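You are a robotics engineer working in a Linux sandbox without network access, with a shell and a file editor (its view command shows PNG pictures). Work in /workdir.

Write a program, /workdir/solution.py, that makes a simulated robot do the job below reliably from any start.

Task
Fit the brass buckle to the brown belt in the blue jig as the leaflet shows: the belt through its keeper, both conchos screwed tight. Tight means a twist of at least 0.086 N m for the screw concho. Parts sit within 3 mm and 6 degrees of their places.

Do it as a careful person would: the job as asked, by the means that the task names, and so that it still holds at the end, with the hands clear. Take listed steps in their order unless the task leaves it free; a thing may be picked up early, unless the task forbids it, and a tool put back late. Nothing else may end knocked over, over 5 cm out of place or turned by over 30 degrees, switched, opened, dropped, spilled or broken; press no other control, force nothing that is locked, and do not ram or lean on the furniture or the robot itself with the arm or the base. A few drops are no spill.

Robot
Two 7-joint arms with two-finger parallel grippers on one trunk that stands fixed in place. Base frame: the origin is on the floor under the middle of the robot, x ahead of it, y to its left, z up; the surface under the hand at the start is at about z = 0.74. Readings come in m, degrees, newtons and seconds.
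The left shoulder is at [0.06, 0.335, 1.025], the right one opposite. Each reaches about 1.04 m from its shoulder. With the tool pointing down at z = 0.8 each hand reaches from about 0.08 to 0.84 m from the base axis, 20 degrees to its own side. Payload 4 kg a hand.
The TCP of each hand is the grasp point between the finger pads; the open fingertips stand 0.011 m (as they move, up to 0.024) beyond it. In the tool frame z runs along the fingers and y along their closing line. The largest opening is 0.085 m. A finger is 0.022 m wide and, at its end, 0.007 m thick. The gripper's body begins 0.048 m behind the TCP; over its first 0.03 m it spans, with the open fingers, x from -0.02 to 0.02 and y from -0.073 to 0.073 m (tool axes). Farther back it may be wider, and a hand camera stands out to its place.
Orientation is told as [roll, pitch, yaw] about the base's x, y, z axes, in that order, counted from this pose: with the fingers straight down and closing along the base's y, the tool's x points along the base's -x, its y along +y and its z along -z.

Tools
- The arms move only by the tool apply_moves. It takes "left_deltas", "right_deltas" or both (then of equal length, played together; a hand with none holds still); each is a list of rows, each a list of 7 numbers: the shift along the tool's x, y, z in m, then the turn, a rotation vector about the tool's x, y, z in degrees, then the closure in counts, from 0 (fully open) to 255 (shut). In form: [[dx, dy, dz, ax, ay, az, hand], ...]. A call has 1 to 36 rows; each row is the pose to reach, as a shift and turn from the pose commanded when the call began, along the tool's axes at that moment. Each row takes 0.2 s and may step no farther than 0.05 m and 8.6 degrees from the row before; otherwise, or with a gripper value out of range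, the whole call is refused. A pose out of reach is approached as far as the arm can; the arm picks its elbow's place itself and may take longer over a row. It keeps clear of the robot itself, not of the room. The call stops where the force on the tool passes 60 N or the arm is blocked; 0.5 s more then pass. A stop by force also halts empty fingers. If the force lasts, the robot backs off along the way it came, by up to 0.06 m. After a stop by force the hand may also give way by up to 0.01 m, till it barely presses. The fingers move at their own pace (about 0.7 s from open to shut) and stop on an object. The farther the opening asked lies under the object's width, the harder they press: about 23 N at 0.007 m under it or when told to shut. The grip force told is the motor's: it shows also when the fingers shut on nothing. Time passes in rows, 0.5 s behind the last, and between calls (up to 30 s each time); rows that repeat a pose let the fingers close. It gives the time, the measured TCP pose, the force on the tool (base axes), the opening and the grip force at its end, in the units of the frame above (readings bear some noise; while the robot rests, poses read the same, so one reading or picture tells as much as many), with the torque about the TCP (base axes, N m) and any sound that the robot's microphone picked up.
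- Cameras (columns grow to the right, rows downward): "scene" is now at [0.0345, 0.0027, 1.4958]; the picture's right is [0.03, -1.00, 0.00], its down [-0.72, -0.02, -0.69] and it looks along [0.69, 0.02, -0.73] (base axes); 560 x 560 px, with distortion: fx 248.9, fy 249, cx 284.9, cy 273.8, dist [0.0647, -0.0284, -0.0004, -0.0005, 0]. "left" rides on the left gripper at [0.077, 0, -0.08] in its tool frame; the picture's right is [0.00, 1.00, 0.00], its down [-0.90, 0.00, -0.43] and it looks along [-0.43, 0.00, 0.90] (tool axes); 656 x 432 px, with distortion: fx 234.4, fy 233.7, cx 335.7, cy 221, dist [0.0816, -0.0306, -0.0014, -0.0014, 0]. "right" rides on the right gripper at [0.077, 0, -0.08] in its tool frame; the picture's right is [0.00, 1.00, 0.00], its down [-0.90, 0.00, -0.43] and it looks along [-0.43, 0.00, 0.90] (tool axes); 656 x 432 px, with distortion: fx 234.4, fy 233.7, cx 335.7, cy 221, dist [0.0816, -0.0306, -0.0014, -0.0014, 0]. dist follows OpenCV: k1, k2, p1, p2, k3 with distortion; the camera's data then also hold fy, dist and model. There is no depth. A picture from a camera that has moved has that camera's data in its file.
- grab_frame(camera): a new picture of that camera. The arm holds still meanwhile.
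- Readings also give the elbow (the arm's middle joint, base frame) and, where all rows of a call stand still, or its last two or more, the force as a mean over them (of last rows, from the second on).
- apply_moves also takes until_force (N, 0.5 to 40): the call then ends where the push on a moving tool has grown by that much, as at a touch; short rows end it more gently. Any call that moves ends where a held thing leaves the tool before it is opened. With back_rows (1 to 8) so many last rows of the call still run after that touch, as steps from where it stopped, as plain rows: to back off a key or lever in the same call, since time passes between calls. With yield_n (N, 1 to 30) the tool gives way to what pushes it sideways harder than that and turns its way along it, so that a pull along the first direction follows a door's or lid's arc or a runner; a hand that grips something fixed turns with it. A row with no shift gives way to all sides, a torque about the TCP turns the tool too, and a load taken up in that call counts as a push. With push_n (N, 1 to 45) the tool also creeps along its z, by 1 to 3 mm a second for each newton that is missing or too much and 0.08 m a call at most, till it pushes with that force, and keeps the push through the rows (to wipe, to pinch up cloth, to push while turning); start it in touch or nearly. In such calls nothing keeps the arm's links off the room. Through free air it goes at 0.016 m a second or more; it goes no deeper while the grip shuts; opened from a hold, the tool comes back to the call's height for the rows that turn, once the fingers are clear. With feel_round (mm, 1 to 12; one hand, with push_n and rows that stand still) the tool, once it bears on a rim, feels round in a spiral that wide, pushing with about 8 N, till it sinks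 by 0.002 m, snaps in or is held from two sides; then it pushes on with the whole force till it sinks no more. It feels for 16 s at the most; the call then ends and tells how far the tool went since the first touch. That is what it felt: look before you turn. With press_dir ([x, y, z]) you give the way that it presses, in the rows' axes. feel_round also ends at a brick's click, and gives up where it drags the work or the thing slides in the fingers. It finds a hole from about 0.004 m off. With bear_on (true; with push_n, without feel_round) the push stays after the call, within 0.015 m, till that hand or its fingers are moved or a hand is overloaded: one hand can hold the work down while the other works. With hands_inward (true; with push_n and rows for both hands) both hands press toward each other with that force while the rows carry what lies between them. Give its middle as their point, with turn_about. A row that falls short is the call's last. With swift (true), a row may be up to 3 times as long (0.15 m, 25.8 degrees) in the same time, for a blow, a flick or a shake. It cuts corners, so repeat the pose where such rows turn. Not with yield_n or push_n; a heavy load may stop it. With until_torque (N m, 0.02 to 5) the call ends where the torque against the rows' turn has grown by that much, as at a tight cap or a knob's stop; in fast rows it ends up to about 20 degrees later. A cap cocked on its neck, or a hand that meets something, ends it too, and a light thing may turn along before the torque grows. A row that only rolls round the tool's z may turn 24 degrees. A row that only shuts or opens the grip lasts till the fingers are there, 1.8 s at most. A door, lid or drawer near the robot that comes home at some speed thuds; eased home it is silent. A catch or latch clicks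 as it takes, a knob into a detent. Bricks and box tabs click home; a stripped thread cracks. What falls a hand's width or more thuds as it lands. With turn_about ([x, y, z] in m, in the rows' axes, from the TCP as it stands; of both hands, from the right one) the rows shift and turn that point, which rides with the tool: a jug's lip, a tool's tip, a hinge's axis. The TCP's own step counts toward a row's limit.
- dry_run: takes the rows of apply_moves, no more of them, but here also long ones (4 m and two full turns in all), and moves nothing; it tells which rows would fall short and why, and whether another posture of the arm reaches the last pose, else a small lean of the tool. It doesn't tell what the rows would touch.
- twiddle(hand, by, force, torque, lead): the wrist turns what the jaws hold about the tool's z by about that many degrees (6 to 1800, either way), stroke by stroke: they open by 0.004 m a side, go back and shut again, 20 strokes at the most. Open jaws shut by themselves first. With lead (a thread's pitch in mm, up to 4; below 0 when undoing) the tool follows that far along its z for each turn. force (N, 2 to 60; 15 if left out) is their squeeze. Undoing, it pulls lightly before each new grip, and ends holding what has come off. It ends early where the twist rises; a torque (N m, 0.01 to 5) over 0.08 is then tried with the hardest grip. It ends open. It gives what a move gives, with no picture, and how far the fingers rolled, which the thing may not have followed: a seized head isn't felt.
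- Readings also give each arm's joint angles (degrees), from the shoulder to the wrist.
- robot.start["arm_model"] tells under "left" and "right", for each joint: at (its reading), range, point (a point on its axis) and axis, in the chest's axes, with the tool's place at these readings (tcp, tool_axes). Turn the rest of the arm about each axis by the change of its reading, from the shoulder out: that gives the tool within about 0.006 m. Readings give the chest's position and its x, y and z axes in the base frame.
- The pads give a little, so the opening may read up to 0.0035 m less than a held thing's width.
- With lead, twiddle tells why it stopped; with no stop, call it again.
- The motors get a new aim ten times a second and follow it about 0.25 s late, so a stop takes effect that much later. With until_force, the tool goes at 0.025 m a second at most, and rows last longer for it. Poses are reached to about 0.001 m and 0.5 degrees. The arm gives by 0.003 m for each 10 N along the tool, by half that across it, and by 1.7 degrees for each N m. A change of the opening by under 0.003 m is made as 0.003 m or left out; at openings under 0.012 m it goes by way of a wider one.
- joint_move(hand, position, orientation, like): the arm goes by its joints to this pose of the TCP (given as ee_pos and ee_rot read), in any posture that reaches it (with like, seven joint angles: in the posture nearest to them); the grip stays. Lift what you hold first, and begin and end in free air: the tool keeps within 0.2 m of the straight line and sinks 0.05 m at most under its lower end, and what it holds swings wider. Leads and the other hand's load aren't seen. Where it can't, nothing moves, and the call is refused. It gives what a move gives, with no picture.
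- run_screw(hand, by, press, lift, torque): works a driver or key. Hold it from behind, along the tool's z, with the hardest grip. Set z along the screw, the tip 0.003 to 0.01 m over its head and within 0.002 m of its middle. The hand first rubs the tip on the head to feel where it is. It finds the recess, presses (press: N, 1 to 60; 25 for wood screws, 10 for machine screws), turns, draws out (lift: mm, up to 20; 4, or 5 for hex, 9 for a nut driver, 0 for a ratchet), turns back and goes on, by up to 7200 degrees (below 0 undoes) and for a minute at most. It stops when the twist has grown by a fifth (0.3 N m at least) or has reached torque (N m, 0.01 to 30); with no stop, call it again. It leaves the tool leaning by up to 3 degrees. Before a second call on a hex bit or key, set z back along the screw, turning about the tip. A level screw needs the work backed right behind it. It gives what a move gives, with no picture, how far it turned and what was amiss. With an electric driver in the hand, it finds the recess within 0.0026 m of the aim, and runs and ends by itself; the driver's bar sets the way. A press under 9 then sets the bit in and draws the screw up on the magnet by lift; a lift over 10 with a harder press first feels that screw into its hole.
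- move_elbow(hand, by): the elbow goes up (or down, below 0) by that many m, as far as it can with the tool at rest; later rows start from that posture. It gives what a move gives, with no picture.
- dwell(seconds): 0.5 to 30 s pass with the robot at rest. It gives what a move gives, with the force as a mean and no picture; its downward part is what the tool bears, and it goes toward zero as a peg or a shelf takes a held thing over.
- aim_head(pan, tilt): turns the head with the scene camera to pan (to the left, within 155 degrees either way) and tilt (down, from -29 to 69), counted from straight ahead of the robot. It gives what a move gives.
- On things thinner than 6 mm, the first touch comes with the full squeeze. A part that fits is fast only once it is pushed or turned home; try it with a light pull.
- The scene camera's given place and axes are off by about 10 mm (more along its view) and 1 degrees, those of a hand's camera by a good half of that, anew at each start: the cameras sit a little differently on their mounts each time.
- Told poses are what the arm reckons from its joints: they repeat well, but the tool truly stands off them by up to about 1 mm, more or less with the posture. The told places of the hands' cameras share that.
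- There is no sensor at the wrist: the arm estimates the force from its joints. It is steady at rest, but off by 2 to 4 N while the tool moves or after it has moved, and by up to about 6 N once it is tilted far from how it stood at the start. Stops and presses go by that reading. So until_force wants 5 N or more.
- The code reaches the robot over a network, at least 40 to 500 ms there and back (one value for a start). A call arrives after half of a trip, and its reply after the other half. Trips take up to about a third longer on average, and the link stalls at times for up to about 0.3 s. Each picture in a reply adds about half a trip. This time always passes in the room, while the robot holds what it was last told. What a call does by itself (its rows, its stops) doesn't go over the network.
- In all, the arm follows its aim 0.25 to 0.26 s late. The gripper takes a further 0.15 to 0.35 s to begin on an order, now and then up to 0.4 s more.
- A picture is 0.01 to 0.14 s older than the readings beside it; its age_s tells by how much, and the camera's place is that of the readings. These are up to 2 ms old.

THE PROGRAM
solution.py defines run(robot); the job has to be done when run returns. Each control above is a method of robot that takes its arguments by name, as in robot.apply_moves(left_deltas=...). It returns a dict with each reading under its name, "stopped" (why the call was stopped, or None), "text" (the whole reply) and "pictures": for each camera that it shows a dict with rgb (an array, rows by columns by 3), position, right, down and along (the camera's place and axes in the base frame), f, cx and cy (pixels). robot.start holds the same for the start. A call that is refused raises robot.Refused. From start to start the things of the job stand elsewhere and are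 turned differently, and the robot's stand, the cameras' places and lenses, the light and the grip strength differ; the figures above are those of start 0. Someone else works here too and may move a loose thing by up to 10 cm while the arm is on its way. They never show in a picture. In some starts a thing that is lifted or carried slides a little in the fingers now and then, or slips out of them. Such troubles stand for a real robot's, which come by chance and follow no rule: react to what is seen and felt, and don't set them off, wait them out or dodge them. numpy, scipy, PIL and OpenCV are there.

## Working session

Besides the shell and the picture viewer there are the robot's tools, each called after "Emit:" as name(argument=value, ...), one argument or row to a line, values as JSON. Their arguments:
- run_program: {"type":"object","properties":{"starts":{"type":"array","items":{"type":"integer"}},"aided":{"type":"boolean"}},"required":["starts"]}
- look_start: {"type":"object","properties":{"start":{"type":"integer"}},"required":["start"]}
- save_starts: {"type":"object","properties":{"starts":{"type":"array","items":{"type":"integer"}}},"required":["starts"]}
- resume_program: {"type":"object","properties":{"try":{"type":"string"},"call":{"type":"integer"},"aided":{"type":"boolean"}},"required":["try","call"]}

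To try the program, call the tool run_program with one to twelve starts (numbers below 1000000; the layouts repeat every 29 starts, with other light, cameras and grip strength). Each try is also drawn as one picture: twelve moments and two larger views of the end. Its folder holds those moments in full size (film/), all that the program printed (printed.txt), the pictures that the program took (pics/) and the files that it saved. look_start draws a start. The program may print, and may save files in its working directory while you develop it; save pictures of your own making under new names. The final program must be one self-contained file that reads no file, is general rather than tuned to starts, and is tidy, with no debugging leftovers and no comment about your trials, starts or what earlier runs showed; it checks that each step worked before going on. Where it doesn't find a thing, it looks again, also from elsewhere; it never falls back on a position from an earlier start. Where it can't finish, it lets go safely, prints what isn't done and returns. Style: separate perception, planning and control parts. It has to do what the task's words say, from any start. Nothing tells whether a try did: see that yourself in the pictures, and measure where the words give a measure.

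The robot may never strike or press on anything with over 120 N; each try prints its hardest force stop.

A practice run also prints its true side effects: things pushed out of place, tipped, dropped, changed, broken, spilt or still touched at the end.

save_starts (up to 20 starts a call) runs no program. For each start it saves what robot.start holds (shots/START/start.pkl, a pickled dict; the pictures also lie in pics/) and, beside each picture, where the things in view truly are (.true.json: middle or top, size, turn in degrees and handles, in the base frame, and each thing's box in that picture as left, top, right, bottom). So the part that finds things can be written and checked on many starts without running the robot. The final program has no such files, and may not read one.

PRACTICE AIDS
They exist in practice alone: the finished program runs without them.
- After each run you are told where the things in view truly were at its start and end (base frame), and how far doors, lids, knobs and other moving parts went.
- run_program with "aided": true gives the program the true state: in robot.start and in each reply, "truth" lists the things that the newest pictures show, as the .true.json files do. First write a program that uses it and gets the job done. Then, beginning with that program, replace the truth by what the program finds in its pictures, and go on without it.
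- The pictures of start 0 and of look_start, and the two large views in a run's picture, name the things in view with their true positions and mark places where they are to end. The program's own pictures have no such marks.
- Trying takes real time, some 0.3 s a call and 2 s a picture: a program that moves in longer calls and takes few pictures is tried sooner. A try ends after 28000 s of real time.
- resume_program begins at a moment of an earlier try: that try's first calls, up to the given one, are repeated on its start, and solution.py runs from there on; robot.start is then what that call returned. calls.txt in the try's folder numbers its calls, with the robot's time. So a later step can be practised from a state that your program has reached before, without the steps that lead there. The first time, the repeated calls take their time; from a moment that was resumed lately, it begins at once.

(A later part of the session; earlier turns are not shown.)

```bash
cd /workdir && cat src/f_plan.py
```

```text
# ============================================================== planning: reach and paths

SIDES = {"left": 1, "right": -1}
UPPER_ARM, FOREARM, HAND = 0.42, 0.3145, 0.3095
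REACH = 0.725               # from the shoulder to the wrist, with the elbow still a little bent
CLEAR_HEIGHT = 105 * MM     # over all that stands on the table
FULL_OPENING = 85 * MM


def shoulder(side):
    return np.array([0.06, 0.33 * SIDES[side], 1.025])


def bearing(side, point):
    """The direction in which a point lies from a shoulder."""
    x, y, _ = point - shoulder(side)
    return np.degrees(np.arctan2(y, x))


def pointing(facing, pitch):
    """The tool with its fingers down and its camera facing a direction, the fingers pitched towards that side."""
    return turn("z", facing) @ turn("y", -pitch) @ turn("x", 180)


def stretch(side, tool):
    return apply(tool, (0, 0, -HAND)) - shoulder(side)


def wrist_angles(side, tool):
    """The wrist's bend and roll with the elbow up; without roll the camera faces away from the shoulder."""
    span = stretch(side, tool)
    length, along = np.linalg.norm(span), unit(span)
    slope = np.arccos(np.clip((FOREARM ** 2 + length ** 2 - UPPER_ARM ** 2) / (2 * FOREARM * length), -1, 1))
    forearm = (np.cos(slope) * along + np.sin(slope) * unit(along * along[2] - (0, 0, 1))) @ tool[:3, :3]
    return np.degrees([np.arccos(forearm[2]), np.arctan2(forearm[1], forearm[0])])


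def swivel(side, tool):
    """How far the camera faces aside from the direction in which the arm reaches out."""
    return wrap(heading(tool) - bearing(side, apply(tool, (0, 0, -HAND))))


def strain(side, tool):
    """Near 0 for an easy pose, more near the arm's limits, inf beyond them."""
    bend, roll = wrist_angles(side, tool)
    spare = np.array([(REACH - 4 * MM - np.linalg.norm(stretch(side, tool))) / 0.03,
                      (112 - bend) / 10, (bend - 12) / 15, (160 - abs(roll)) / 25])
    return np.inf if spare.min() < 0 else np.maximum(1 - spare, 0).sum() + abs(roll) / 400


def within_reach(side, tool):
    """The pose itself, or the nearest at its height that the arm reaches."""
    span = stretch(side, tool)
    share = np.sqrt(REACH ** 2 - span[2] ** 2) / np.linalg.norm(span[:2])
    return shift(*span[:2] * min(share - 1, 0)) @ tool


def unpitched(side, tool):
    """The pose, pitched back if need be, so that the wrist does not pass straight, where it would flip."""
    while tool[2, 0] > np.sin(np.radians(22)):
        bend, roll = wrist_angles(side, tool)
        if bend > 20 and abs(roll) < abs(swivel(side, tool)) + 60:
            break
        tool = tool @ turn("y", -2)
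    return tool


def viewpoint(side, spot, facing, back=45 * MM, aside=0.0, distance=0.135):
    """A pose from which the hand's camera has a spot in full view."""
    return within_reach(side, pose(spot) @ pointing(facing, 20) @ shift(-back, aside, -distance))


def line(start, goal, stride, swing=7.0, about=0.0):
    """Poses to a goal, a stride and a swing apart at most; the tool spins the way that is nearest to about."""
    flip = turn("x", 180)
    first, last = (Rotation.from_matrix((end @ flip)[:3, :3]).as_euler("ZYX", degrees=True) for end in (start, goal))
    change = wrap(last - first - (about, 0, 0)) + (about, 0, 0)
    span = goal[:3, 3] - start[:3, 3]
    count = max(1, int(np.ceil(max(np.linalg.norm(span) / stride, np.linalg.norm(change) / swing))))
    return [pose(start[:3, 3] + share * span,
                 Rotation.from_euler("ZYX", first + share * change, degrees=True).as_matrix()) @ flip
            for share in np.arange(1, count + 1) / count]


def hand_bodies(tool, opening, load=None):
    """The gripper, its camera, and the load (a body in the tool's frame) if it holds one."""
    bodies = [Body(hand_shape(round(min(opening, FULL_OPENING) / MM)), tool), Body(CAMERA, tool)]
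    return bodies + ([Body(load.shape, tool @ load.pose)] if load else [])


def headroom(bodies):
    return min(body.corners[:, 2].min() for body in bodies) - TABLE


def raised(tool, height, opening, load=None):
    """The pose, lifted if need be till the hand and its load are at a height over the table."""
    return shift(z=max(height - headroom(hand_bodies(tool, opening, load)), 0.0)) @ tool


def backed_off(tool, height):
    """The pose moved up by a height, square to the line on which the fingers close."""
    way = np.array([0, 0, 1]) - tool[2, 1] * tool[:3, 1]
    return pose(way * height / way[2]) @ tool


def gap(first, second):
    """A lower bound of the distance between two bodies; below 0 where they overlap."""
    apart = np.linalg.norm(first.middle - second.middle) - first.shape.radius - second.shape.radius
    if apart > 0.02:
        return apart
    gaps = [0.02]
    for solid, other in ((first, second), (second, first)):
        points = apply(inverse(solid.pose), other.points)
        points = points[(np.abs(points - solid.shape.middle) < np.ptp(solid.shape.corners, axis=0) / 2 + 0.02).all(1)]
        gaps += [(points @ prism.normals.T - prism.offsets).max(1).min(initial=1.0) for prism in solid.shape.prisms]
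    return min(gaps)


@dataclass
class Surroundings:
    """What the hand must not run into."""
    bodies: list
    clutter: Clutter

    def gap(self, moving):
        return min((gap(first, second) for first in moving for second in self.bodies), default=1.0)

    def room(self, moving):
        points = np.vstack([body.points for body in moving])
        return self.clutter.room(points[points[:, 2] < TABLE + 85 * MM])

    def leave_free(self, body):
        """Whether there is room for the open fingers all round a body on the table."""
        return self.room([body]) > 40 * MM and all(
            self.gap([Body(body.shape, shift(*step) @ body.pose)]) > 15 * MM for step in circle(30 * MM, sides=4))


def route(side, start, roll, goal, opening, load, surroundings, low):
    """Poses up, across and down to a goal; over everything or, as suits a load that may fall, as low as is clear."""
    now = swivel(side, start)
    about = swivel(side, goal) - (now if abs(now) < 120 else roll + wrap(now - roll))
    stride = 0.022 if load else 0.04
    for height, bow in [*(product((40 * MM, 75 * MM), (0, 0.06, 0.1)) if low else ()), (CLEAR_HEIGHT, 0)]:
        first, last = (within_reach(side, raised(end, height, opening, load)) for end in (start, goal))
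        across = [first, *line(first, last, stride, 6.0, about)]
        across = [shift(-bow * np.sin(np.pi * share)) @ tool
                  for share, tool in zip(np.linspace(0, 1, len(across)), across)]
        across = [within_reach(side, raised(unpitched(side, tool), height, opening, load)) for tool in across]
        hands = (hand_bodies(tool, opening, load) for tool in across)
        if not low or all(surroundings.room(hand) > 10 * MM and surroundings.gap(hand) > 8 * MM for hand in hands):
            break
    corners = [first, *across, last]
    level = [tool for leg in zip(corners, corners[1:]) for tool in line(*leg, 1.15 * stride, 7.5)]
    return line(start, first, 0.02) + level + line(last, goal, 0.015)


# ============================================================== planning: the parts and how they can be held

@dataclass(eq=False)
class Grip:
    """The tool's pose in a part's frame, the width between the pads there, and how awkward that hold is."""
    tool: np.ndarray
    width: float
    cost: float


def grips(centre, floor, width, facing, pitches, cost=0.0):
    """Holds round a point of a part's x axis, the pads' lowest corners at a floor (all mm); the first is best."""
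    holds = []
    for pitch in pitches:
        lean = np.sin(np.radians(pitch))
        tips = shift(centre * MM, 0, (floor + 11 * abs(lean)) * MM) @ turn("z", facing) @ shift(14 * lean * MM)
        tool = tips @ pointing(0, pitch) @ shift(z=-tip_length(width * MM))
        holds.append(Grip(tool, width * MM, cost + abs(pitch - pitches[0]) / 20))
    return holds


def grips_round(centre, frame, width, depths, cost=0.0):
    """Holds from all round the y axis of a frame, the fingertips at depths beyond a centre (all mm)."""
    return [Grip(pose(np.array(centre) * MM) @ frame @ pointing(facing, pitch)
                 @ shift(z=depth * MM - tip_length(width * MM)), width * MM, cost + 0.3 * rank)
            for rank, depth in enumerate(depths) for facing in (0, 180) for pitch in range(-180, 180, 9)]


def attitudes(step, period, rolls, pitches):
    return [turn("z", yaw) @ turn("y", pitch) @ turn("x", roll)
            for yaw, pitch, roll in product(range(0, period, step), pitches, rolls)]


@dataclass(eq=False)
class Part:
    """A loose part."""
    name: str
    shape: Shape
    period: int         # the turn on the table after which it looks the same,
    twins: list         # and all the moves in its own frame after which it does
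    rests: list         # the attitudes in which it lies on the table, the most welcome first,
    tumbles: list       # and those from which the search for any other begins
    grips: list         # the holds for putting it into the jig,
    shifts: list        # and those that serve only to lay it down anew
    track: list         # its way into its place, in the jig's frame
    play: tuple         # how far (mm) it may be seen off that place

    def is_home(self, local):
        corners, home = self.shape.prisms[0].corners, self.track[-1]
        if self.shape is CONCHO:
            return tilt(local) < 12 and (np.abs(local[:3, 3] - home[:3, 3]) < np.array(self.play) * MM).all()
        return any((np.abs(apply(local @ twin, corners) - apply(home, corners)) < np.array(self.play) * MM).all()
                   for twin in self.twins)

    def at_rest(self, seen):
        """A pose that is close to one in which the part lies on the bare table, made exact; else None."""
        seen = Body(self.shape, seen)
        for rest, twin in product(self.rests, self.twins):
            body = lying(self.shape, rest, seen.middle, heading(seen.pose @ twin @ inverse(rest)))
            if np.linalg.norm(body.corners - apply(seen.pose @ twin, self.shape.corners), axis=1).max() < 4.5 * MM:
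                return body.pose
        return None


def belt_at(tip, height, slope=0.0):
    """The belt in the jig's frame with its tip at a place and height (mm) and its coil raised by a slope."""
    return shift(tip * MM, 0, height * MM) @ turn("y", -slope) @ inverse(pose(BELT_TIP))


THREAD = 0.8 * MM           # a concho's way in for each turn
BED = 24 * MM               # the height in the jig at which the belt slides
SEAT = 28 * MM              # the belt's top in the jig, on which a concho's head comes to bear
STEM = 7 * MM               # the length of a concho's screw
RUN = 3 * MM                # a concho's way from where its thread catches to its seat

UPRIGHT = np.eye(4)
PITCHES = (12, 20, 28, 36, 44, 0, -12)
CONCHO_PITCHES = (10, 14, 18, 22, 26, 30)
THE_BUCKLE = Part(
    "buckle", BUCKLE, 360, [UPRIGHT], [UPRIGHT], attitudes(15, 360, (0, 30, -30), (0, 20, -20)),
    grips(-36, 1, 46, 0, PITCHES) + grips(-36, 1, 46, 180, PITCHES, 0.6),
    grips_round((-43, 0, 4), UPRIGHT, 46, (2.5, 0), 0.5) + grips_round((0, 0, 2), UPRIGHT, 20, (4, 1), 1.0)
    + grips_round((-43.3, 0, 6), turn("z", 90), 49.3, (1.5,), 1.5),
    [shift(-51.4 * MM, 0, 20 * MM)], (1.5, 1.7, 2.5))
THE_KEEPER = Part(
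    "keeper", KEEPER, 180, [UPRIGHT] + [Body(KEEPER, UPRIGHT).turned(turn(axis, 180)).pose for axis in "zxy"],
    [UPRIGHT, turn("y", 90)], attitudes(20, 180, (0, 25, -25, 55, -55), range(0, 180, 30)),
    grips(0, 7.6, 38.6, 0, PITCHES) + grips(0, 6.5, 12, 90, PITCHES[:4], 1.8),
    [grip for frame, width, cost in ((UPRIGHT, 38.6, 0), (turn("z", 90), 12, 0.5), (turn("x", 90), 14.2, 0.5))
     for grip in grips_round((0, 0, 7.1), frame, width, (4, 0), cost)],
    [shift(38.4 * MM, 0, 21 * MM)], (2.4, 2.5, 2.5))
THE_BELT = Part(
    "belt", BELT, 360, [UPRIGHT], [UPRIGHT, turn("x", 90), turn("x", -90)],
    attitudes(12, 360, (0, 40, -40, 90, -90), (0, 20, -20)), grips(68, 17.7, 32, 180, (40, 33, 47)),
    grips_round((67, 0, 34), UPRIGHT, 32, (12,)) + [
        grip for angle in (0, 45, 90) for grip in grips_round(
            (67, 0, 34), turn("y", angle) @ turn("z", 90), 64.5, (9, 0), 0.5 + angle / 90)],
    [belt_at(56, 26.3, 4), belt_at(23, 25.6, 2), belt_at(-1, 25.3, 0.6), belt_at(-58, 24.6), belt_at(-69.6, 24)],
    (2.7, 3.5, 2.8))
CONCHOS = tuple(Part(
    name, CONCHO, 360, [turn("z", spin) for spin in range(0, 360, 30)],
    [turn("y", lean) for lean in (37, 0, 90, 180)], attitudes(30, 360, (0,), (0, 37, 65, 90, 120, 150, 180)),
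    grips(0, 1, 22, 0, CONCHO_PITCHES),
    grips_round((0, 0, 3.75), UPRIGHT, 22, (4.5, 1.5)) + grips_round((0, 0, 3.75), turn("x", 45), 21, (3,), 2.0),
    [shift(x * MM, 0, SEAT + RUN)], (3, 3.5, 4)) for name, x in (("first concho", -42), ("second concho", 2)))
PARTS = (THE_BUCKLE, THE_KEEPER, THE_BELT, *CONCHOS)


# ============================================================== planning: transfers

SPARES = (18 * MM, 12 * MM, 7 * MM)         # by how much the open fingers may stand wider than what they take
LEAST_GAP = 0.3 * MM
RETRY = 0.3                                 # what a hold costs more for each time that it has been tried


@dataclass(eq=False)
class Hold:
    """An arm that holds a part by a grip along a way of poses; drop is how far over them the table keeps it."""
    part: Part
    side: str
    grip: Grip
    way: list
    surroundings: Surroundings
    drop: float = 0.0

    @property
    def kind(self):
        return self.side, self.grip

    @cached_property
    def tools(self):
        return [shift(z=self.drop) @ where @ self.grip.tool for where in self.way]

    @cached_property
    def cost(self):
        tool = self.tools[-1]
        straining = max(strain(self.side, other) for other in [*self.tools, shift(z=20 * MM) @ self.tools[0]])
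        if straining == np.inf:
            return straining
        cramped = self.surroundings.room(hand_bodies(tool, self.grip.width + SPARES[0])) < 10 * MM
        leaning = (180 - tilt(tool)) / 120 + max(135 - tilt(tool), 0) / 20 + 3 * abs(tool[2, 1])
        camera_low = 6 * max(-tool[2, 0] - 0.4, 0)
        return straining + 1.5 * cramped + leaning + camera_low + self.drop / (2 * MM)

    @cached_property
    def opening(self):
        """The widest opening at which the fingers get there and shut without touching anything, or None."""
        def clear(tool, opening):
            return self.surroundings.gap(hand_bodies(tool, opening)) > LEAST_GAP

        width, ways = self.grip.width, [self.tools[-1], backed_off(self.tools[-1], 12 * MM)]
        fingers = hand_bodies(self.grip.tool, width + SPARES[-1])[0]
        if gap(fingers, Body(self.part.shape, UPRIGHT)) < 0 or not all(clear(tool, width) for tool in self.tools):
            return None
        return next((min(width + spare, FULL_OPENING) for spare in SPARES
                     if all(clear(tool, width + spare) for tool in ways)), None)


def holds_along(part, way, choices, surroundings, drop=0.0, sides=SIDES):
    """The holds that an arm can reach, among some grips, for a part along a way of poses."""
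    holds, tools = [], np.array([grip.tool for grip in choices])
    for twin in part.twins:
        turned = way[-1] @ twin @ tools
        camera, closing, fingers = turned[:, 2, :3].T
        for index in np.flatnonzero((camera > -0.6) & (np.abs(closing) < 0.65) & (fingers < -0.35)):
            grip = choices[index]
            needed = max(LEAST_GAP - headroom(hand_bodies(turned[index], grip.width)), 0.0)
            if needed <= drop:
                poses = [where @ twin for where in way]
                holds += [Hold(part, side, grip, poses, surroundings, needed) for side in sides]
    return [hold for hold in holds if hold.cost < np.inf]


def free_stops(part, jig, surroundings):
    """Poses at which a part can be laid on the table in easy reach, in all attitudes and directions, with a cost."""
    spots = grid(np.arange(0.45, 0.72, 0.03), np.arange(-0.2, 0.45, 0.03)).reshape(-1, 2)
    spots = sorted(spots, key=lambda spot: np.linalg.norm(spot - (0.55, jig[1, 3] / 2 + 0.05)))
    for (rank, rest), angle in product(enumerate(part.rests), range(0, part.period, 30)):
        for spot in spots:
            body = lying(part.shape, rest, spot, angle)
            if surroundings.leave_free(body):
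                yield body.pose, 0.7 * rank
                break


def laying_costs(part, places, jig, surroundings):
    """For each hold in which a part can be laid on the table: the cost of all its way from there into the jig."""
    stops = [(holds_along(part, [stop], part.grips + part.shifts, surroundings, 4.5 * MM), cost)
             for stop, cost in free_stops(part, jig, surroundings)]
    costs = {}
    for _ in range(3):
        onward = {}
        for hold, cost in [*costs.items(), *places.items()]:
            onward[hold.kind] = min(onward.get(hold.kind, np.inf), cost)
        for holds, cost in stops:
            beyond = min((hold.cost + hold.grip.cost + onward.get(hold.kind, np.inf)
                          for hold in holds if not hold.drop), default=np.inf)
            costs.update({hold: 4 + cost + hold.cost + beyond for hold in holds})
    return costs


def best_pair(picks, puts):
    """The cheapest two holds of one kind, from two sets with their costs, that touch nothing; or None."""
    kinds = {}
    for put, cost in puts.items():
        kinds.setdefault(put.kind, []).append((put, cost))
    pairs = [(cost + onward, pick, put) for pick, cost in picks.items() for put, onward in kinds.get(pick.kind, ())]
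    return next(((pick, put) for cost, pick, put in sorted(pairs, key=score_of)
                 if cost < np.inf and pick.opening and put.opening), None)


@dataclass
class Transfer:
    """A hold in which a part is taken and the same where it is put: into the jig if final, else on the table."""
    pick: Hold
    put: Hold
    final: bool


def plan_transfer(part, start, direct, jig, surroundings, tries):
    """The first move on a part's best way into the jig, by stops on the table unless direct will do; or None."""
    def picks(choices):
        return {hold: hold.cost + hold.grip.cost + RETRY * tries[hold.kind]
                for hold in holds_along(part, [start], choices, surroundings)}

    track = [jig @ where for where in part.track]
    places = {hold: hold.cost for hold in holds_along(part, track, part.grips, surroundings)}
    pair = best_pair(picks(part.grips), places) if direct else None
    if pair:
        return Transfer(*pair, True)
    places = {hold: cost for hold, cost in places.items() if hold.opening}
    pair = best_pair(picks(part.grips + part.shifts), laying_costs(part, places, jig, surroundings))
    return Transfer(*pair, False) if pair else None


def plan_laying(part, side, grip, jig, surroundings):
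    """The hold in which an arm lays a part that it has by some grip on the table most easily, or None."""
    puts = [(hold.cost + cost, hold) for stop, cost in free_stops(part, jig, surroundings)
            for hold in holds_along(part, [stop], [grip], surroundings, 6 * MM, [side])]
    return next((hold for _, hold in sorted(puts, key=score_of) if hold.opening), None)


def plan_nudge(body, surroundings, attempt):
    """An arm, the pose of its shut fingers on top of a body, and a step that drags the body into the open; or None."""
    def freedom(step):
        way = [[Body(body.shape, shift(*share * step) @ body.pose)] for share in (0.3, 1.0)]
        return sum(min(surroundings.gap(moved), surroundings.room(moved), 20 * MM) for moved in way) - 0.05 * step[0]

    def cost(side, tool):
        return strain(side, tool) + tool[2, 0] - min(surroundings.gap(hand_bodies(tool, 0.0)), 4 * MM) / MM

    step = sorted(circle(45 * MM, sides=12), key=freedom, reverse=True)[attempt % 4]
    central = np.linalg.norm((body.points - body.middle)[:, :2], axis=1) < 18 * MM
    top = np.r_[body.middle[:2], body.points[central, 2].max()]
    choices = [(side, pose(top) @ pointing(bearing(side, top) + aside, pitch) @ shift(z=-tip_length(0.0)))
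               for side, aside, pitch in product(SIDES, range(-90, 91, 30), (0, 15, 30))]
    side, tool = min(choices, key=lambda choice: cost(*choice))
    return (side, tool, step) if strain(side, tool) < np.inf else None


@dataclass
class Screwing:
    """Which arm turns a concho by which grip, and round which direction and how far the hand swings."""
    side: str
    grip: Grip
    facing: float
    stroke: float

    def swung(self, angle):
        """The tool, seen from the concho, when it has followed the thread by an angle from the stroke's middle."""
        return shift(z=-THREAD * angle / 360) @ turn("z", self.facing - angle) @ self.grip.tool


STROKES = (120, 110, 100, 90, 80, 70)


def plan_screwing(part, hole, side_at_work, surroundings, tries):
    """The easiest way to turn a concho in a hole; None if there is none."""
    plans = []
    for side, (grip, stroke), aside in product(SIDES, zip(part.grips, STROKES), (0, 15, -15, 35, -35)):
        facing = bearing(side, hole) + aside
        way = [pose(hole) @ turn("z", facing + share * stroke) for share in (-0.5, 0.5, 0)]
        hold = Hold(part, side, grip, way, surroundings)
        cost = hold.cost + grip.cost + abs(aside) / 100 + 0.5 * (side != side_at_work) + RETRY * tries[part, side, grip]
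        plans.append((cost, hold, Screwing(side, grip, facing, stroke)))
    return next((plan for cost, hold, plan in sorted(plans, key=score_of) if cost < np.inf and hold.opening), None)
```

```bash
cd /workdir && cat src/g_arm.py dbg.py
```

```text
# ============================================================== control: the arms

SHUT = 0.0
MOST_ROWS = 36
PARK_POSTURE = [-35, 15, 0, 95, 0, 68, 0]      # with the elbow up and the shoulder far from its ends


class Trouble(Exception):
    """A step did not work."""


class Shortfall(Trouble):
    """An arm did not get as far as it was told, though nothing stopped it."""


class Link:
    """The robot's calls, and its newest readings."""

    def __init__(self, robot):
        self.robot, self.readings = robot, dict(robot.start)

    def call(self, name, **arguments):
        try:
            reply = getattr(self.robot, name)(**arguments)
        except self.robot.Refused as refusal:
            raise Trouble(f"{name} was refused: {refusal}") from refusal
        self.readings.update(reply)
        return reply

    def picture(self, camera):
        return View(self.call("grab_frame", camera=camera)["pictures"][camera])


class Arm:
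    """One arm with its gripper and camera."""

    def __init__(self, link, side):
        self.link, self.side = link, side
        self.aim = self.pose            # the commanded pose, from which rows are counted
        self.jaw = self.opening         # the commanded opening
        self.load = None                # the held body, in the tool's frame
        self.mount = np.eye(4)          # the camera's true pose, seen from its told one
        self.parking = shift(0.40, 0.56 * SIDES[side], 1.0) @ pointing(35 * SIDES[side], 0)

    def _reading(self, name):
        return self.link.readings[f"{self.side}_{name}"]

    @property
    def pose(self):
        rotation = Rotation.from_euler("xyz", self._reading("ee_rot"), degrees=True).as_matrix()
        return pose(self._reading("ee_pos"), rotation) @ turn("y", 180)

    @property
    def opening(self):
        return max(self._reading("opening"), 0.0)

    @property
    def roll(self):
        return -SIDES[self.side] * self._reading("joint angles")[6]

    @property
    def carried(self):
        return Body(self.load.shape, self.pose @ self.load.pose)

    def look(self):
        view = self.link.picture(self.side)
        view.pose = view.told @ self.mount
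        view.screens = hand_bodies(self.pose, self.opening)[:1]
        return view

    def play(self, poses, jaws=None, **options):
        """Goes through poses, each with its opening; tells whether a touch that was asked for ended it."""
        steps = list(zip(poses, jaws or [self.jaw] * len(poses)))
        for first in range(0, len(steps), MOST_ROWS):
            rows = []
            for goal, self.jaw in steps[first:first + MOST_ROWS]:
                twist = to_twist(inverse(self.aim) @ goal)
                closure = np.clip(round(255 * (1 - self.jaw / FULL_OPENING)), 0, 255)
                rows.append([*twist[:3].tolist(), *np.degrees(twist[3:]).tolist(), int(closure)])
            stopped = self.link.call("apply_moves", **{f"{self.side}_deltas": rows}, **options)["stopped"]
            distance, angle = offset(goal, self.pose)
            if not stopped and distance < 5 * MM + 0.01 * offset(goal, self.aim)[0] and angle < 3:
                # The commanded pose is not told, so the reckoning of it is drawn towards the readings.
                self.aim = goal if options else goal @ from_twist(0.6 * to_twist(inverse(goal) @ self.pose))
                continue
            if not stopped and np.linalg.norm(self._reading("ft_force")) > 12:
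                self.aim = goal
                self.move(self.pose)
                raise Trouble(f"the {self.side} hand or its load came up against something")
            self.aim = self.pose
            if not stopped:
                raise Shortfall(f"the {self.side} arm fell short")
            if "as much as was asked" in stopped:
                return True
            raise Trouble(stopped)
        return False

    def move(self, goal, stride=6 * MM):
        self.play(line(self.aim, goal, stride, 3.0) + [goal])

    def rise(self, height):
        self.move(within_reach(self.side, shift(z=height) @ self.aim))

    def travel(self, goal, surroundings, low=False):
        if not self.load and self.wound_up():
            self.unwind()
        low = low or self.load is not None
        self.play(route(self.side, self.aim, self.roll, goal, self.opening, self.load, surroundings, low) + [goal])

    def feel(self, goal, force, beyond=0.0, stride=1 * MM):
        """Moves to a goal, or somewhat beyond it, till it meets something; gives how far short of the goal it got.

        The force reading jumps now and then, so an early touch counts only when it comes twice at one place."""
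        way = unit(goal[:3, 3] - self.aim[:3, 3])
        end, short = pose(beyond * way) @ goal, np.inf
        while True:
            touched = self.play(line(self.aim, end, stride, 1.0) + [end], until_force=force)
            before, short = short, (goal[:3, 3] - self.pose[:3, 3]) @ way
            if not touched or short < 0.8 * MM or before - short < 0.7 * MM:
                break
        lag = (self.aim[:3, 3] - self.pose[:3, 3]) @ way
        if lag > 1.5 * MM:
            self.move(pose(-lag * way) @ self.aim)
        return short

    def set_jaw(self, opening):
        if abs(opening - self.jaw) > 2 * MM:
            self.play([self.aim], [opening])

    def holds_something(self):
        return self.jaw == SHUT and self.opening > 5 * MM

    def let_go(self, spare=9 * MM):
        self.load = None
        self.set_jaw(min(self.opening + spare, FULL_OPENING))

    def wound_up(self):
        """Whether the shoulder has turned over or a joint of the wrist is near its end."""
        return (np.abs(self._reading("joint angles"))[[2, 4, 5, 6]] > (110, 168, 115, 168)).any()

    def unwind(self):
        """Rises well clear of the table and goes by the joints to the parking place, in an easy posture."""
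        with suppress(Shortfall):
            self.rise(max(1.0 - self.aim[2, 3], 0.0))
        angles = Rotation.from_matrix((self.parking @ turn("y", 180))[:3, :3]).as_euler("xyz", degrees=True)
        self.link.call("joint_move", hand=self.side, position=self.parking[:3, 3].tolist(),
                       orientation=angles.tolist(), like=PARK_POSTURE)
        self.aim = self.pose

    def park(self, surroundings):
        """Moves out to its own side, away from the other arm and from the head camera's view of the work."""
        if offset(self.pose, self.parking)[0] > 0.02:
            with suppress(Shortfall):
                self.travel(self.parking, surroundings)
        if offset(self.pose, self.parking)[0] > 0.02 or abs(self._reading("joint angles")[2]) > 70:
            self.unwind()

    def twiddle(self, by, torque):
        """Turns what stands between the open fingers a little; tells whether that took this torque."""
        reply = self.link.call("twiddle", hand=self.side, by=by, force=25, torque=torque, lead=THREAD / MM)
        self.aim, self.jaw = self.pose, self.opening
        return "rose to the torque" in reply["text"]


# ---- development layer
import pickle, sys, traceback, time
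np.set_printoptions(suppress=True, linewidth=200)
_D = dict(n=0, pic=0, job=None)
_LOG = open('log.txt', 'w'); _print = print
def print(*a, **k):
    _print(*a, **k, file=_LOG, flush=True)
    s = ' '.join(map(str, a))
    if s.startswith(('!!!', 'Not done', 'The job', 'Traceback', '>>')): _print(s[:130] if s.startswith('!!!') else s)
_TN = {id(BUCKLE): 'brass buckle', id(KEEPER): 'belt keeper', id(BELT): 'drilled belt strap', id(CONCHO): 'screw concho'}
_SN = {id(BUCKLE): 'buckle', id(KEEPER): 'keeper', id(BELT): 'belt', id(CONCHO): 'concho', id(JIG): 'jig', id(HOLDER): 'holder'}
def _p(P): return f"{(P[:3,3]*1000).round(1).tolist()} h{heading(P):.1f} t{tilt(P):.1f}"
def _who():
    names = [f.name for f in traceback.extract_stack()[:-2] if hasattr(Job, f.name) and f.name != 'attempt' or hasattr(Arm, f.name)]
    return '.'.join(n for n in names if n not in ('run', 'play', '__init__'))
_call = Link.call
def _logged(self, name, **a):
    if _D['n'] > 750: raise RuntimeError('too many calls')
    r = _call(self, name, **a); _D['n'] += 1
    if name == 'grab_frame':
        _D['last'] = r; return r
    side = a.get('hand') or ('left' if 'left_deltas' in a else 'right')
    g = lambda k: r.get(f'{side}_{k}')
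    extra = [l for l in r['text'].split('\n') if l and not l.startswith(('left_', 'right_', 'chest', 'head', 'clock', 'left joints', 'right joints'))]
    extra = [e.replace("the force on the tool changed by as much as was asked; the commanded pose now lies on the row's line, as far along as the tool got", 'force') for e in extra]
    print(f"#{_D['n']} {r['clock']:.0f}s {side[0]} {_who()} {(np.array(g('ee_pos'))*1000).round(1).tolist()} {g('ee_rot')} j{[round(x) for x in g('joint angles')]} F{g('ft_force')} o{g('opening')*1000:.1f}/{g('gripper_force'):.0f}", *extra)
    return r
Link.call = _logged
def _keep(view, cam, tool=None, opening=None):
    _D['pic'] += 1; view.n = _D['n']; job = _D['job']
    pic = dict(_D['last']['pictures'][cam])
    pickle.dump(dict(pic=pic, pose=view.pose, tool=tool, opening=opening, truth=_D['last'].get('truth'), world={k: b.pose for k, b in job.bench.bodies.items()},
                     load=None if job.arm.load is None else job.arm.load.pose), open(f"v{_D['n']:03d}.pkl", 'wb'))
    print(f"#{_D['n']} LOOK {cam} {_who()}")
_look = Arm.look
def _look2(self):
    v = _look(self); _keep(v, self.side, self.pose, self.opening); return v
Arm.look = _look2
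_over = Job.overview
def _over2(self, *a, **k):
    v = _over(self, *a, **k); _keep(v, 'scene'); return v
Job.overview = _over2
def _truth(shape, P):
    ts = [t for t in (_D.get('last') or {}).get('truth', []) or [] if t['name'] == _TN.get(id(shape))]
    if not ts: return ''
    t = min(ts, key=lambda t: np.linalg.norm(np.array(t['centre'][:2]) - P[:2, 3]))
    return f" | true {t['centre'][:2]} z{t['foot_top_z'][0]} h{t['yaw']} t{t.get('tilt')}"
_confirmed = confirmed
def confirmed(view, body, others, spread, *a, **k):
    least = k.pop('least', None)
    r = _confirmed(view, body, others, spread, *a, **({} if least is None else dict(least=least)), **k)
    f = r or fit(view, body, others, spread, *a[:2], **k)
    d, ang = offset(body.pose, f.pose)
    print(f"     {'fit ' if r else 'FAIL'} {_SN[id(body.shape)]} m{f.match:.2f} c{filling(view, Body(body.shape, f.pose), others):.2f} {_p(f.pose)} moved {d*1000:.1f}/{ang:.1f}{_truth(body.shape, f.pose)}")
    return r
_held = find_held
def find_held(view, shape, tool, in_hand, others):
    r = _held(view, shape, tool, in_hand, others); P = tool @ in_hand if r is None else r
    pads = tool @ shift(z=15 * MM); f = fit([view], Body(HELD_CONCHO if shape is CONCHO else shape, tool @ in_hand), others, PINCHED, pads)
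    print(f"     {'FAIL' if r is None else 'held'} {_SN[id(shape)]} m{f.match:.2f}{'' if r is None or np.allclose(r, f.pose) else ' SLID'} {_p(P)} d{(to_twist(inverse(pads) @ P @ inverse(tool @ in_hand) @ pads) * [1e3, 1e3, 1e3, 57.3, 57.3, 57.3])[[0, 2, 4]].round(1).tolist()}{_truth(shape, P)}")
    return r
_feel = Arm.feel
def _feel2(self, *a, **k):
    r = _feel(self, *a, **k); print(f"     short {r*1000:.1f}"); return r
Arm.feel = _feel2
_tinit = Trouble.__init__
def _tinit2(self, m): _tinit(self, m); print(f"!!! TROUBLE at {_D['n']}: {m}")
Trouble.__init__ = _tinit2
_search = search
def search(view, evidence, shape, *a, **k):
    r = _search(view, evidence, shape, *a, **k)
    print('     search', _SN[id(shape)], *[f'{s:.2f} {_p(P)};' for s, P in r[:2]]); return r
_solve = solve_mount
def solve_mount(*a):
    r = _solve(*a); print('     mount', (to_twist(r[0]) * [1e3, 1e3, 1e3, 57.3, 57.3, 57.3]).round(2), _p(r[1]), round(r[2], 2)); return r
def _hold(h):
    t = h.tools[-1]
    return f"[{h.side[0]} f{heading(t):.0f} p{np.degrees(np.arcsin(t[2, 0])):.0f} r{np.degrees(np.arcsin(t[2, 1])):.0f} w{h.grip.width*1e3:.0f}/{h.opening*1e3:.0f} c{h.cost:.1f} d{h.drop*1e3:.0f} {_p(h.way[-1])}]"
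_plan = plan_transfer
def plan_transfer(part, *a):
    t0 = time.process_time(); t = _plan(part, *a)
    print('     plan', part.name, t and ('FINAL' if t.final else 'STAGE') + _hold(t.pick) + _hold(t.put), f'{time.process_time() - t0:.0f}s'); return t
_plans = plan_screwing
def plan_screwing(*a):
    t = _plans(*a)
    print('     plan screwing', t and (t.side, round(np.degrees(np.arcsin(t.grip.tool[2, 0]))), round(t.facing), t.stroke)); return t
_pn = plan_nudge
def plan_nudge(*a):
    t = _pn(*a); print('     plan nudge', t and (t[0], _p(t[1]), t[2].round(3))); return t
_fc = find_concho
def find_concho(*a):
    r = _fc(*a); print('     tumbled concho', 'None' if r is None else _p(r) + _truth(CONCHO, r)); return r
_fa = find_again
def find_again(view, body, others, exact):
    r = _fa(view, body, others, exact); print('     again', 'None' if r is None else _p(r) + _truth(body.shape, r)); return r
_leads = Job.leads
def _leads2(self, *a):
    r = _leads(self, *a); print('     leads', [(round(float(s), 2), (p[:2] * 1e3).round().tolist()) for s, p in r[:4]]); return r
Job.leads = _leads2
_next = Job.next_step
def _next2(self):
    b = self.bench
    pickle.dump(dict(world={k: (_SN[id(x.shape)], x.pose) for k, x in b.bodies.items()}, vague=b.vague, mounts={s: a.mount for s, a in self.arms.items()}, side=self.arm.side,
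                     tight={p.name for p in self.tight}, doubt=self.in_doubt, troubled=self.troubled, held=self.held and self.held.name, hold=self.seated, load=self.arm.load and (_SN[id(self.arm.load.shape)], self.arm.load.pose), jaw=self.arm.jaw, clutter=None if b.clutter is None else b.clutter.distances.astype(np.float16)), open(f"state{_D['n']:03d}.pkl", 'wb'))
    step = _next(self)
    print(f"=== STEP after call {_D['n']}:", getattr(getattr(step, 'func', step), '__name__', None), *[p.name for p in getattr(step, 'args', ())])
    return step
Job.next_step = _next2
RESUME = None
def _start(robot):
    if 'left_joint angles' not in robot.start: robot.start.update(robot.dwell(seconds=0.5))
    job = _D['job'] = Job(robot); b = job.bench
    if RESUME:
        s = pickle.loads(RESUME); shapes = dict(buckle=BUCKLE, keeper=KEEPER, belt=BELT, concho=CONCHO, jig=JIG, holder=HOLDER); parts = {p.name: p for p in PARTS}
        b.bodies = {k: Body(shapes[n], from_twist(to_twist(P))) for k, (n, P) in s['world'].items()}
        b.vague = s.get('vague', {k for k in ('buckle', 'keeper', 'belt') if k in b.bodies and b[k].pose[2, 3] < 0.75} | ({'holder'} if 'first concho' not in b.bodies and 'second concho' not in b.bodies else set()))
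        for side, m in s['mounts'].items(): job.arms[side].mount = m
        job.arm = job.arms[s['side']]; job.tight = {parts[n] for n in s['tight']}; _D['n'] = s['n']
        job.in_doubt, job.held = s.get('doubt', False), parts.get(s.get('held')); job.troubled = s.get('troubled', job.in_doubt); job.arm.jaw = s.get('jaw', job.arm.jaw)
        job.seated = s.get('hold')
        if s.get('load'): job.arm.load = Body(shapes[s['load'][0]], s['load'][1])
        b.clutter = Clutter.__new__(Clutter); b.clutter.distances = s['clutter'].astype(float)
    return job
def run(robot):
    try:
        _start(robot).run()
    except Exception:
        print(traceback.format_exc()[-900:])
```

```bash
cd /workdir && head -n 300 src/h_job.py
```

```text
# ============================================================== the job: what is where

class Bench:
    """The things on the table as they were last seen."""

    def __init__(self):
        self.bodies = {}                # by name
        self.vague = set()              # the names of those that may well lie otherwise
        self.clutter = None

    def __getitem__(self, name):
        return self.bodies[name]

    def note(self, name, body, sure=True):
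        self.bodies[name] = body
        self.vague = self.vague - {name} if sure else self.vague | {name}

    def knows(self, name):
        return name in self.bodies and name not in self.vague

    @property
    def jig(self):
        return self["jig"].pose

    def others(self, *names):
        return [body for name, body in self.bodies.items() if name not in names]

    def around(self, *names):
        return Surroundings(self.others(*names), self.clutter)

    def lying_on(self, fixture):
        base = self[fixture]
        return [body for body in self.others("jig", "holder") if headroom([body]) > 5 * MM
                and (np.abs(apply(inverse(base.pose), body.middle)) < base.shape.corners.max(0) + 0.01)[:2].all()]

    def in_place(self, part):
        return self.knows(part.name) and part.is_home(inverse(self.jig) @ self[part.name].pose)

    def threaded(self, belt):
        """Whether the belt, at this pose, has its tip in the keeper or beyond."""
        local = inverse(self.jig) @ belt
        x, y, z = apply(local, BELT_TIP) / MM
        return -75 < x < 48 and abs(y) < 6 and 20 < z < 32 and abs(heading(local)) < 12 and tilt(local) < 12

    def at_rest(self, part, seen):
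        """The exact pose of a part if it lies by itself on the bare table, else None."""
        where = part.at_rest(seen)
        return where if where is not None and self.around(part.name).gap([Body(part.shape, where)]) > MM else None

    def lies_true(self, part):
        """Whether a part lies so that a hold on it will be exact enough for the jig."""
        body = self[part.name]
        if part is THE_BELT and self.threaded(body.pose):
            return True
        upright = tilt(body.pose) < 1 and gap(body, self["jig"]) > 5 * MM
        return upright or self.at_rest(part, body.pose) is not None

    def hole(self, concho):
        """The point on the belt's top under which a concho's thread lies."""
        index = CONCHOS.index(concho)
        spots = [apply(self[name].pose, (holes[index] * MM, 0, 0))
                 for name, holes in (("buckle", TANG_HOLES), ("belt", BELT_HOLES))]
        return np.r_[np.average(spots, axis=0, weights=(2, 1))[:2], self.jig[2, 3] + SEAT]

    def measure(self, fixture, view, load=()):
        """Measures a fixture afresh, with the arm as it stands, and moves what lies on it along."""
        base = self[fixture]
        found = confirmed([view], base, [*self.others(fixture), *load], STEADY, base.pose, 2 * MM, least=0.45)
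        if found:
            change = found.pose @ inverse(base.pose)
            for body in [base, *self.lying_on(fixture)]:
                body.pose = change @ body.pose
        return bool(found)

    def check(self, part, view):
        """Measures a part that should lie in the jig and tells whether it does; if not, it has to be found anew."""
        body, home = self[part.name], self.jig @ part.track[-1]
        level = Body(part.shape, shift(*body.pose[:2, 3], home[2, 3]) @ turn("z", heading(body.pose)))
        found = confirmed([view], level, self.others(part.name), NESTED, least=0.45)
        home = bool(found) and part.is_home(inverse(self.jig) @ found.pose)
        self.note(part.name, Body(part.shape, found.pose) if home else level, sure=home)
        return home


# ============================================================== the job: looking and handling

VANTAGES = ((45 * MM, 0.14), (0.11, 0.0), (45 * MM, -0.14))     # further views of a spot: how far back and aside


class Worker:
    """Looks for things and handles them, with one arm at a time."""

    def __init__(self, robot):
        self.link, self.bench = Link(robot), Bench()
        self.arms = {side: Arm(self.link, side) for side in SIDES}
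        self.arm = self.arms["left"]    # the one at work; the other is parked
        self.held = None                # the part in the hand,
        self.seated = None              # and its pose there when it was gripped or last slid

    # ---------------------------------------------------------- looking

    def use(self, side):
        if self.arm.side != side:
            self.arm.park(self.bench.around())
            self.arm = self.arms[side]
        return self.arm

    def nearer(self, spot):
        """The arm to look at a spot with; the one at work unless the other is much nearer."""
        return min(SIDES, key=lambda side: np.linalg.norm(spot - shoulder(side)) - 0.1 * (side == self.arm.side))

    def view_of(self, spot, *vantage, side=None, turned=0):
        """A picture of a spot, taken by a hand that faces along its arm or is turned from that."""
        arm = self.use(side or self.nearer(spot))
        arm.set_jaw(max(arm.jaw, 60 * MM))
        goal = viewpoint(arm.side, spot, bearing(arm.side, spot) + turned, *vantage)
        with suppress(Shortfall):
            arm.travel(within_reach(arm.side, raised(goal, CLEAR_HEIGHT, arm.opening)), self.bench.around())
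        return arm.look()

    def views_round(self, spot, shape):
        side, distance = self.nearer(spot), 0.125 + 0.8 * shape.radius
        return [self.view_of(spot, *vantage, distance, side=side) for vantage in ((35 * MM, 0.0), *VANTAGES)]

    def overview(self, pan=5):
        """A picture from the head, with both arms out of the way."""
        for arm in self.arms.values():
            arm.park(self.bench.around())
        self.link.call("aim_head", pan=pan, tilt=48)
        return self.link.picture("scene")

    def survey(self):
        """Finds the jig, measures both hand cameras against it, and then notes roughly where the rest lies."""
        bench = self.bench
        for pan in (5, 25, -20):
            view = self.overview(pan)
            found = search(view, view.evidence(BLUE), JIG, 180, on_table)
            if found and found[0][0] > 0.4:
                break
        else:
            raise Trouble("the blue jig was not found")
        bench.note("jig", Body(JIG, found[0][1]))
        for side in ("right", "left"):
            self.calibrate(side)
        view.pose = pose(bench.jig[:3, 3] - found[0][1][:3, 3]) @ view.pose
        wanted = [("belt", BELT, 360, 0.55), ("holder", HOLDER, 180, 0.3), ("buckle", BUCKLE, 360, 0.35),
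                  ("keeper", KEEPER, 180, 0.4)]
        for name, shape, period, least in wanted:
            area = near(bench.jig[:3, 3], 0.33 if name == "holder" else 0.6)
            found = search(view, view.evidence(shape.stuff, bench.others(name)), shape, period, area)
            if found and found[0][0] > least:
                bench.note(name, Body(shape, found[0][1]), sure=False)
        bench.clutter = Clutter(view, bench.others())

    def calibrate(self, side):
        arm, bench, sightings = self.use(side), self.bench, []
        for turned in (0, 60, 115, -60, -115):
            view = self.view_of(apply(bench.jig, (0, 0, 0.02)), side=side, turned=turned)
            found = confirmed([view], bench["jig"], [], UNMEASURED, bench.jig, 8 * MM) if sightings else None
            found = found or find_jig(view)
            if found:
                sightings.append((view, found))
                arm.mount, jig, error = solve_mount(sightings, found.pose, 0.02)
                bench.note("jig", Body(JIG, jig))
        if len(sightings) < 3 or error > 1.5:
            raise Trouble(f"the {side} camera could not be measured against the jig")

    def sweep(self):
        """Spots from which, all in all, the table round the jig is seen."""
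        return [apply(self.bench.jig, (x, y, 0)) for y in (-0.17, 0.02) for x in (0.12, 0.3, -0.12, -0.35)]

    def find_holder(self):
        """Finds the holder and the conchos that stand in it."""
        bench = self.bench
        for spot in [bench["holder"].middle] * ("holder" in bench.bodies) + self.sweep():
            view = self.view_of(spot)
            found = find_flat(view, HOLDER, 180, near(spot, 0.2), bench.others("holder"), least=0.55)
            if found:
                break
        else:
            raise Trouble("the conchos' holder was not found")
        bench.note("holder", Body(HOLDER, found.pose))
        seats = sorted((found.pose @ shift(side * 26 * MM, 0, 16 * MM) for side in (1, -1)),
                       key=lambda seat: offset(seat, bench.jig)[0])
        for concho, seat in zip(CONCHOS, seats):
            found = confirmed([view], Body(CONCHO, seat), bench.others(concho.name), NUDGED, least=0.4)
            bench.note(concho.name, Body(CONCHO, found.pose if found else seat), sure=bool(found))

    def leads(self, part, view, spot, radius):
        """The places in a picture where a part may lie, the likeliest first, each with how unlikely it is."""
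        evidence = view.evidence(part.shape.stuff, self.bench.others(part.name))
        found = blobs(view, evidence, part.shape, TABLE + 18 * MM, near(spot, radius))
        return sorted(((np.linalg.norm((place - spot)[:2]) + 0.06 * misfit + 0.1 * self.bench.clutter.covers(place), place)
                       for place, _, misfit in found if misfit < 1.6), key=score_of)

    def sight(self, part, spot, tried):
        """Looks for a part round a spot: lying flat and free, or else, from several sides, in any way."""
        bench, known = self.bench, self.bench.others(part.name)
        view, around = self.view_of(spot), bench.around(part.name)
        expected = bench.bodies.get(part.name, Body(part.shape, pose(spot)))
        flat = part.shape is not CONCHO and find_flat(view, part.shape, part.period, near(spot, 0.17), known)
        if flat and flat.filled > 0.78 and around.gap([Body(part.shape, flat.pose)]) > 12 * MM:
            return flat.pose
        for _, place in self.leads(part, view, spot, 0.2)[:3]:
            if all(np.linalg.norm(place - other) > 25 * MM for other in tried):
                tried.append(place)
                views = self.views_round(place, part.shape)
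                found = (find_concho(views, expected, place, part.tumbles, part.rests, known) if part.shape is CONCHO
                         else find_tumbled(views, expected, place, part.tumbles, known))
                if found is not None and around.gap([Body(part.shape, found)]) > -5 * MM:
                    return found
        return None

    def spots_for(self, part):
        """Where to look for a part: where it was last seen, where the head shows its colour, and all round."""
        last = self.bench[part.name if part.name in self.bench.bodies else "jig"].middle
        yield np.r_[last[:2], TABLE + 15 * MM]
        yield from (place for _, place in self.leads(part, self.overview(), last, 0.8)[:3])
        yield from self.sweep()

    def hunt(self, part):
        tried = []
        for spot in self.spots_for(part):
            seen = self.sight(part, spot, tried)
            if seen is not None:
                exact = self.bench.at_rest(part, seen)
                return self.bench.note(part.name, Body(part.shape, seen if exact is None else exact))
        raise Trouble(f"the {part.name} was not found")

    def measure_load(self, view):
        """Measures the held part in the hand; tells whether it was seen there."""
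        arm = self.arm
        if not arm.holds_something():
            raise Trouble(f"the {self.held.name} has left the fingers")
        found = find_held(view, arm.load.shape, arm.pose, self.seated, self.bench.others())
        if found is not None:
            arm.load.pose = inverse(arm.pose) @ found
            distance, angle = offset(self.seated, arm.load.pose)
            if distance > 2 * MM or angle > 1.5:
                self.seated = arm.load.pose
        return found is not None

    # ---------------------------------------------------------- handling

    def pick(self, part, hold, exact):
        """Takes a part after a last look from nearby; exact tells whether the hold has to be just as planned."""
        arm, bench, grip = self.use(hold.side), self.bench, hold.grip
        body = Body(part.shape, hold.way[-1])
        bench.note(part.name, body, sure=False)
        arm.set_jaw(hold.opening)
        grasp = body.pose @ grip.tool
        over = body.corners[:, 2].max() + 15 * MM - TABLE - headroom(hand_bodies(grasp, hold.opening))
        arm.travel(within_reach(arm.side, backed_off(grasp, over)), bench.around())
        view = arm.look()
        for fixture in {"jig", "holder"} & set(bench.bodies):
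            if any(other is body for other in bench.lying_on(fixture)):
                bench.measure(fixture, view)
        found = find_again(view, body, bench.others(part.name), exact)
        if found is None:
            raise Trouble(f"the {part.name} is no longer where it was seen")
        if offset(body.pose, found)[1] > 6:
            bench.note(part.name, Body(part.shape, found))
            raise Trouble(f"the {part.name} lies otherwise than it seemed")
        body.pose, grasp = found, found @ grip.tool
        arm.move(within_reach(arm.side, backed_off(grasp, over)))
        beyond = 1.5 * MM * (part in CONCHOS)       # their low rim wants the fingertips right down
        if arm.feel(grasp, 8, beyond, 3 * MM) > (1.5 if exact else 3) * MM:
            raise Trouble(f"the fingers met something on the way to the {part.name}")
        arm.set_jaw(SHUT)
        excess = arm.opening - grip.width
        if not arm.holds_something() or not (-4 * MM < excess < 2.5 * MM if exact else abs(excess) < 10 * MM):
            raise Trouble(f"the fingers did not shut on the {part.name} as they should")
        # The pads centre and align the part, but along their faces it stays where it was.
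        missed = from_twist(to_twist(inverse(arm.pose) @ grasp) * (1, 0, 1, 0, 1, 0))
        self.held, self.seated = part, missed @ inverse(grip.tool)
        arm.load = Body(part.shape, self.seated)
        del bench.bodies[part.name]

    def nudge(self, part, attempt):
        """Drags a part a little way into the open, with the shut fingers on its top."""
        bench = self.bench
        plan = plan_nudge(bench[part.name], bench.around(part.name), attempt)
        bench.vague.add(part.name)
        if plan:
            side, tool, step = plan
            arm = self.use(side)
            arm.set_jaw(SHUT)
            arm.travel(within_reach(side, shift(z=15 * MM) @ tool), bench.around())
            arm.feel(tool, 8, beyond=4.5 * MM)
            arm.move(within_reach(side, shift(*step, -1.5 * MM) @ arm.aim), 3 * MM)
            arm.rise(25 * MM)

    def carry(self, goal):
        """Lifts the held part, sees whether a long one has swung in the fingers, and brings it to a pose."""
        arm = self.arm
        arm.move(within_reach(arm.side, shift(z=18 * MM) @ arm.aim), 4 * MM)
        if arm.load.shape.radius > 30 * MM:
            self.measure_load(arm.look())
```

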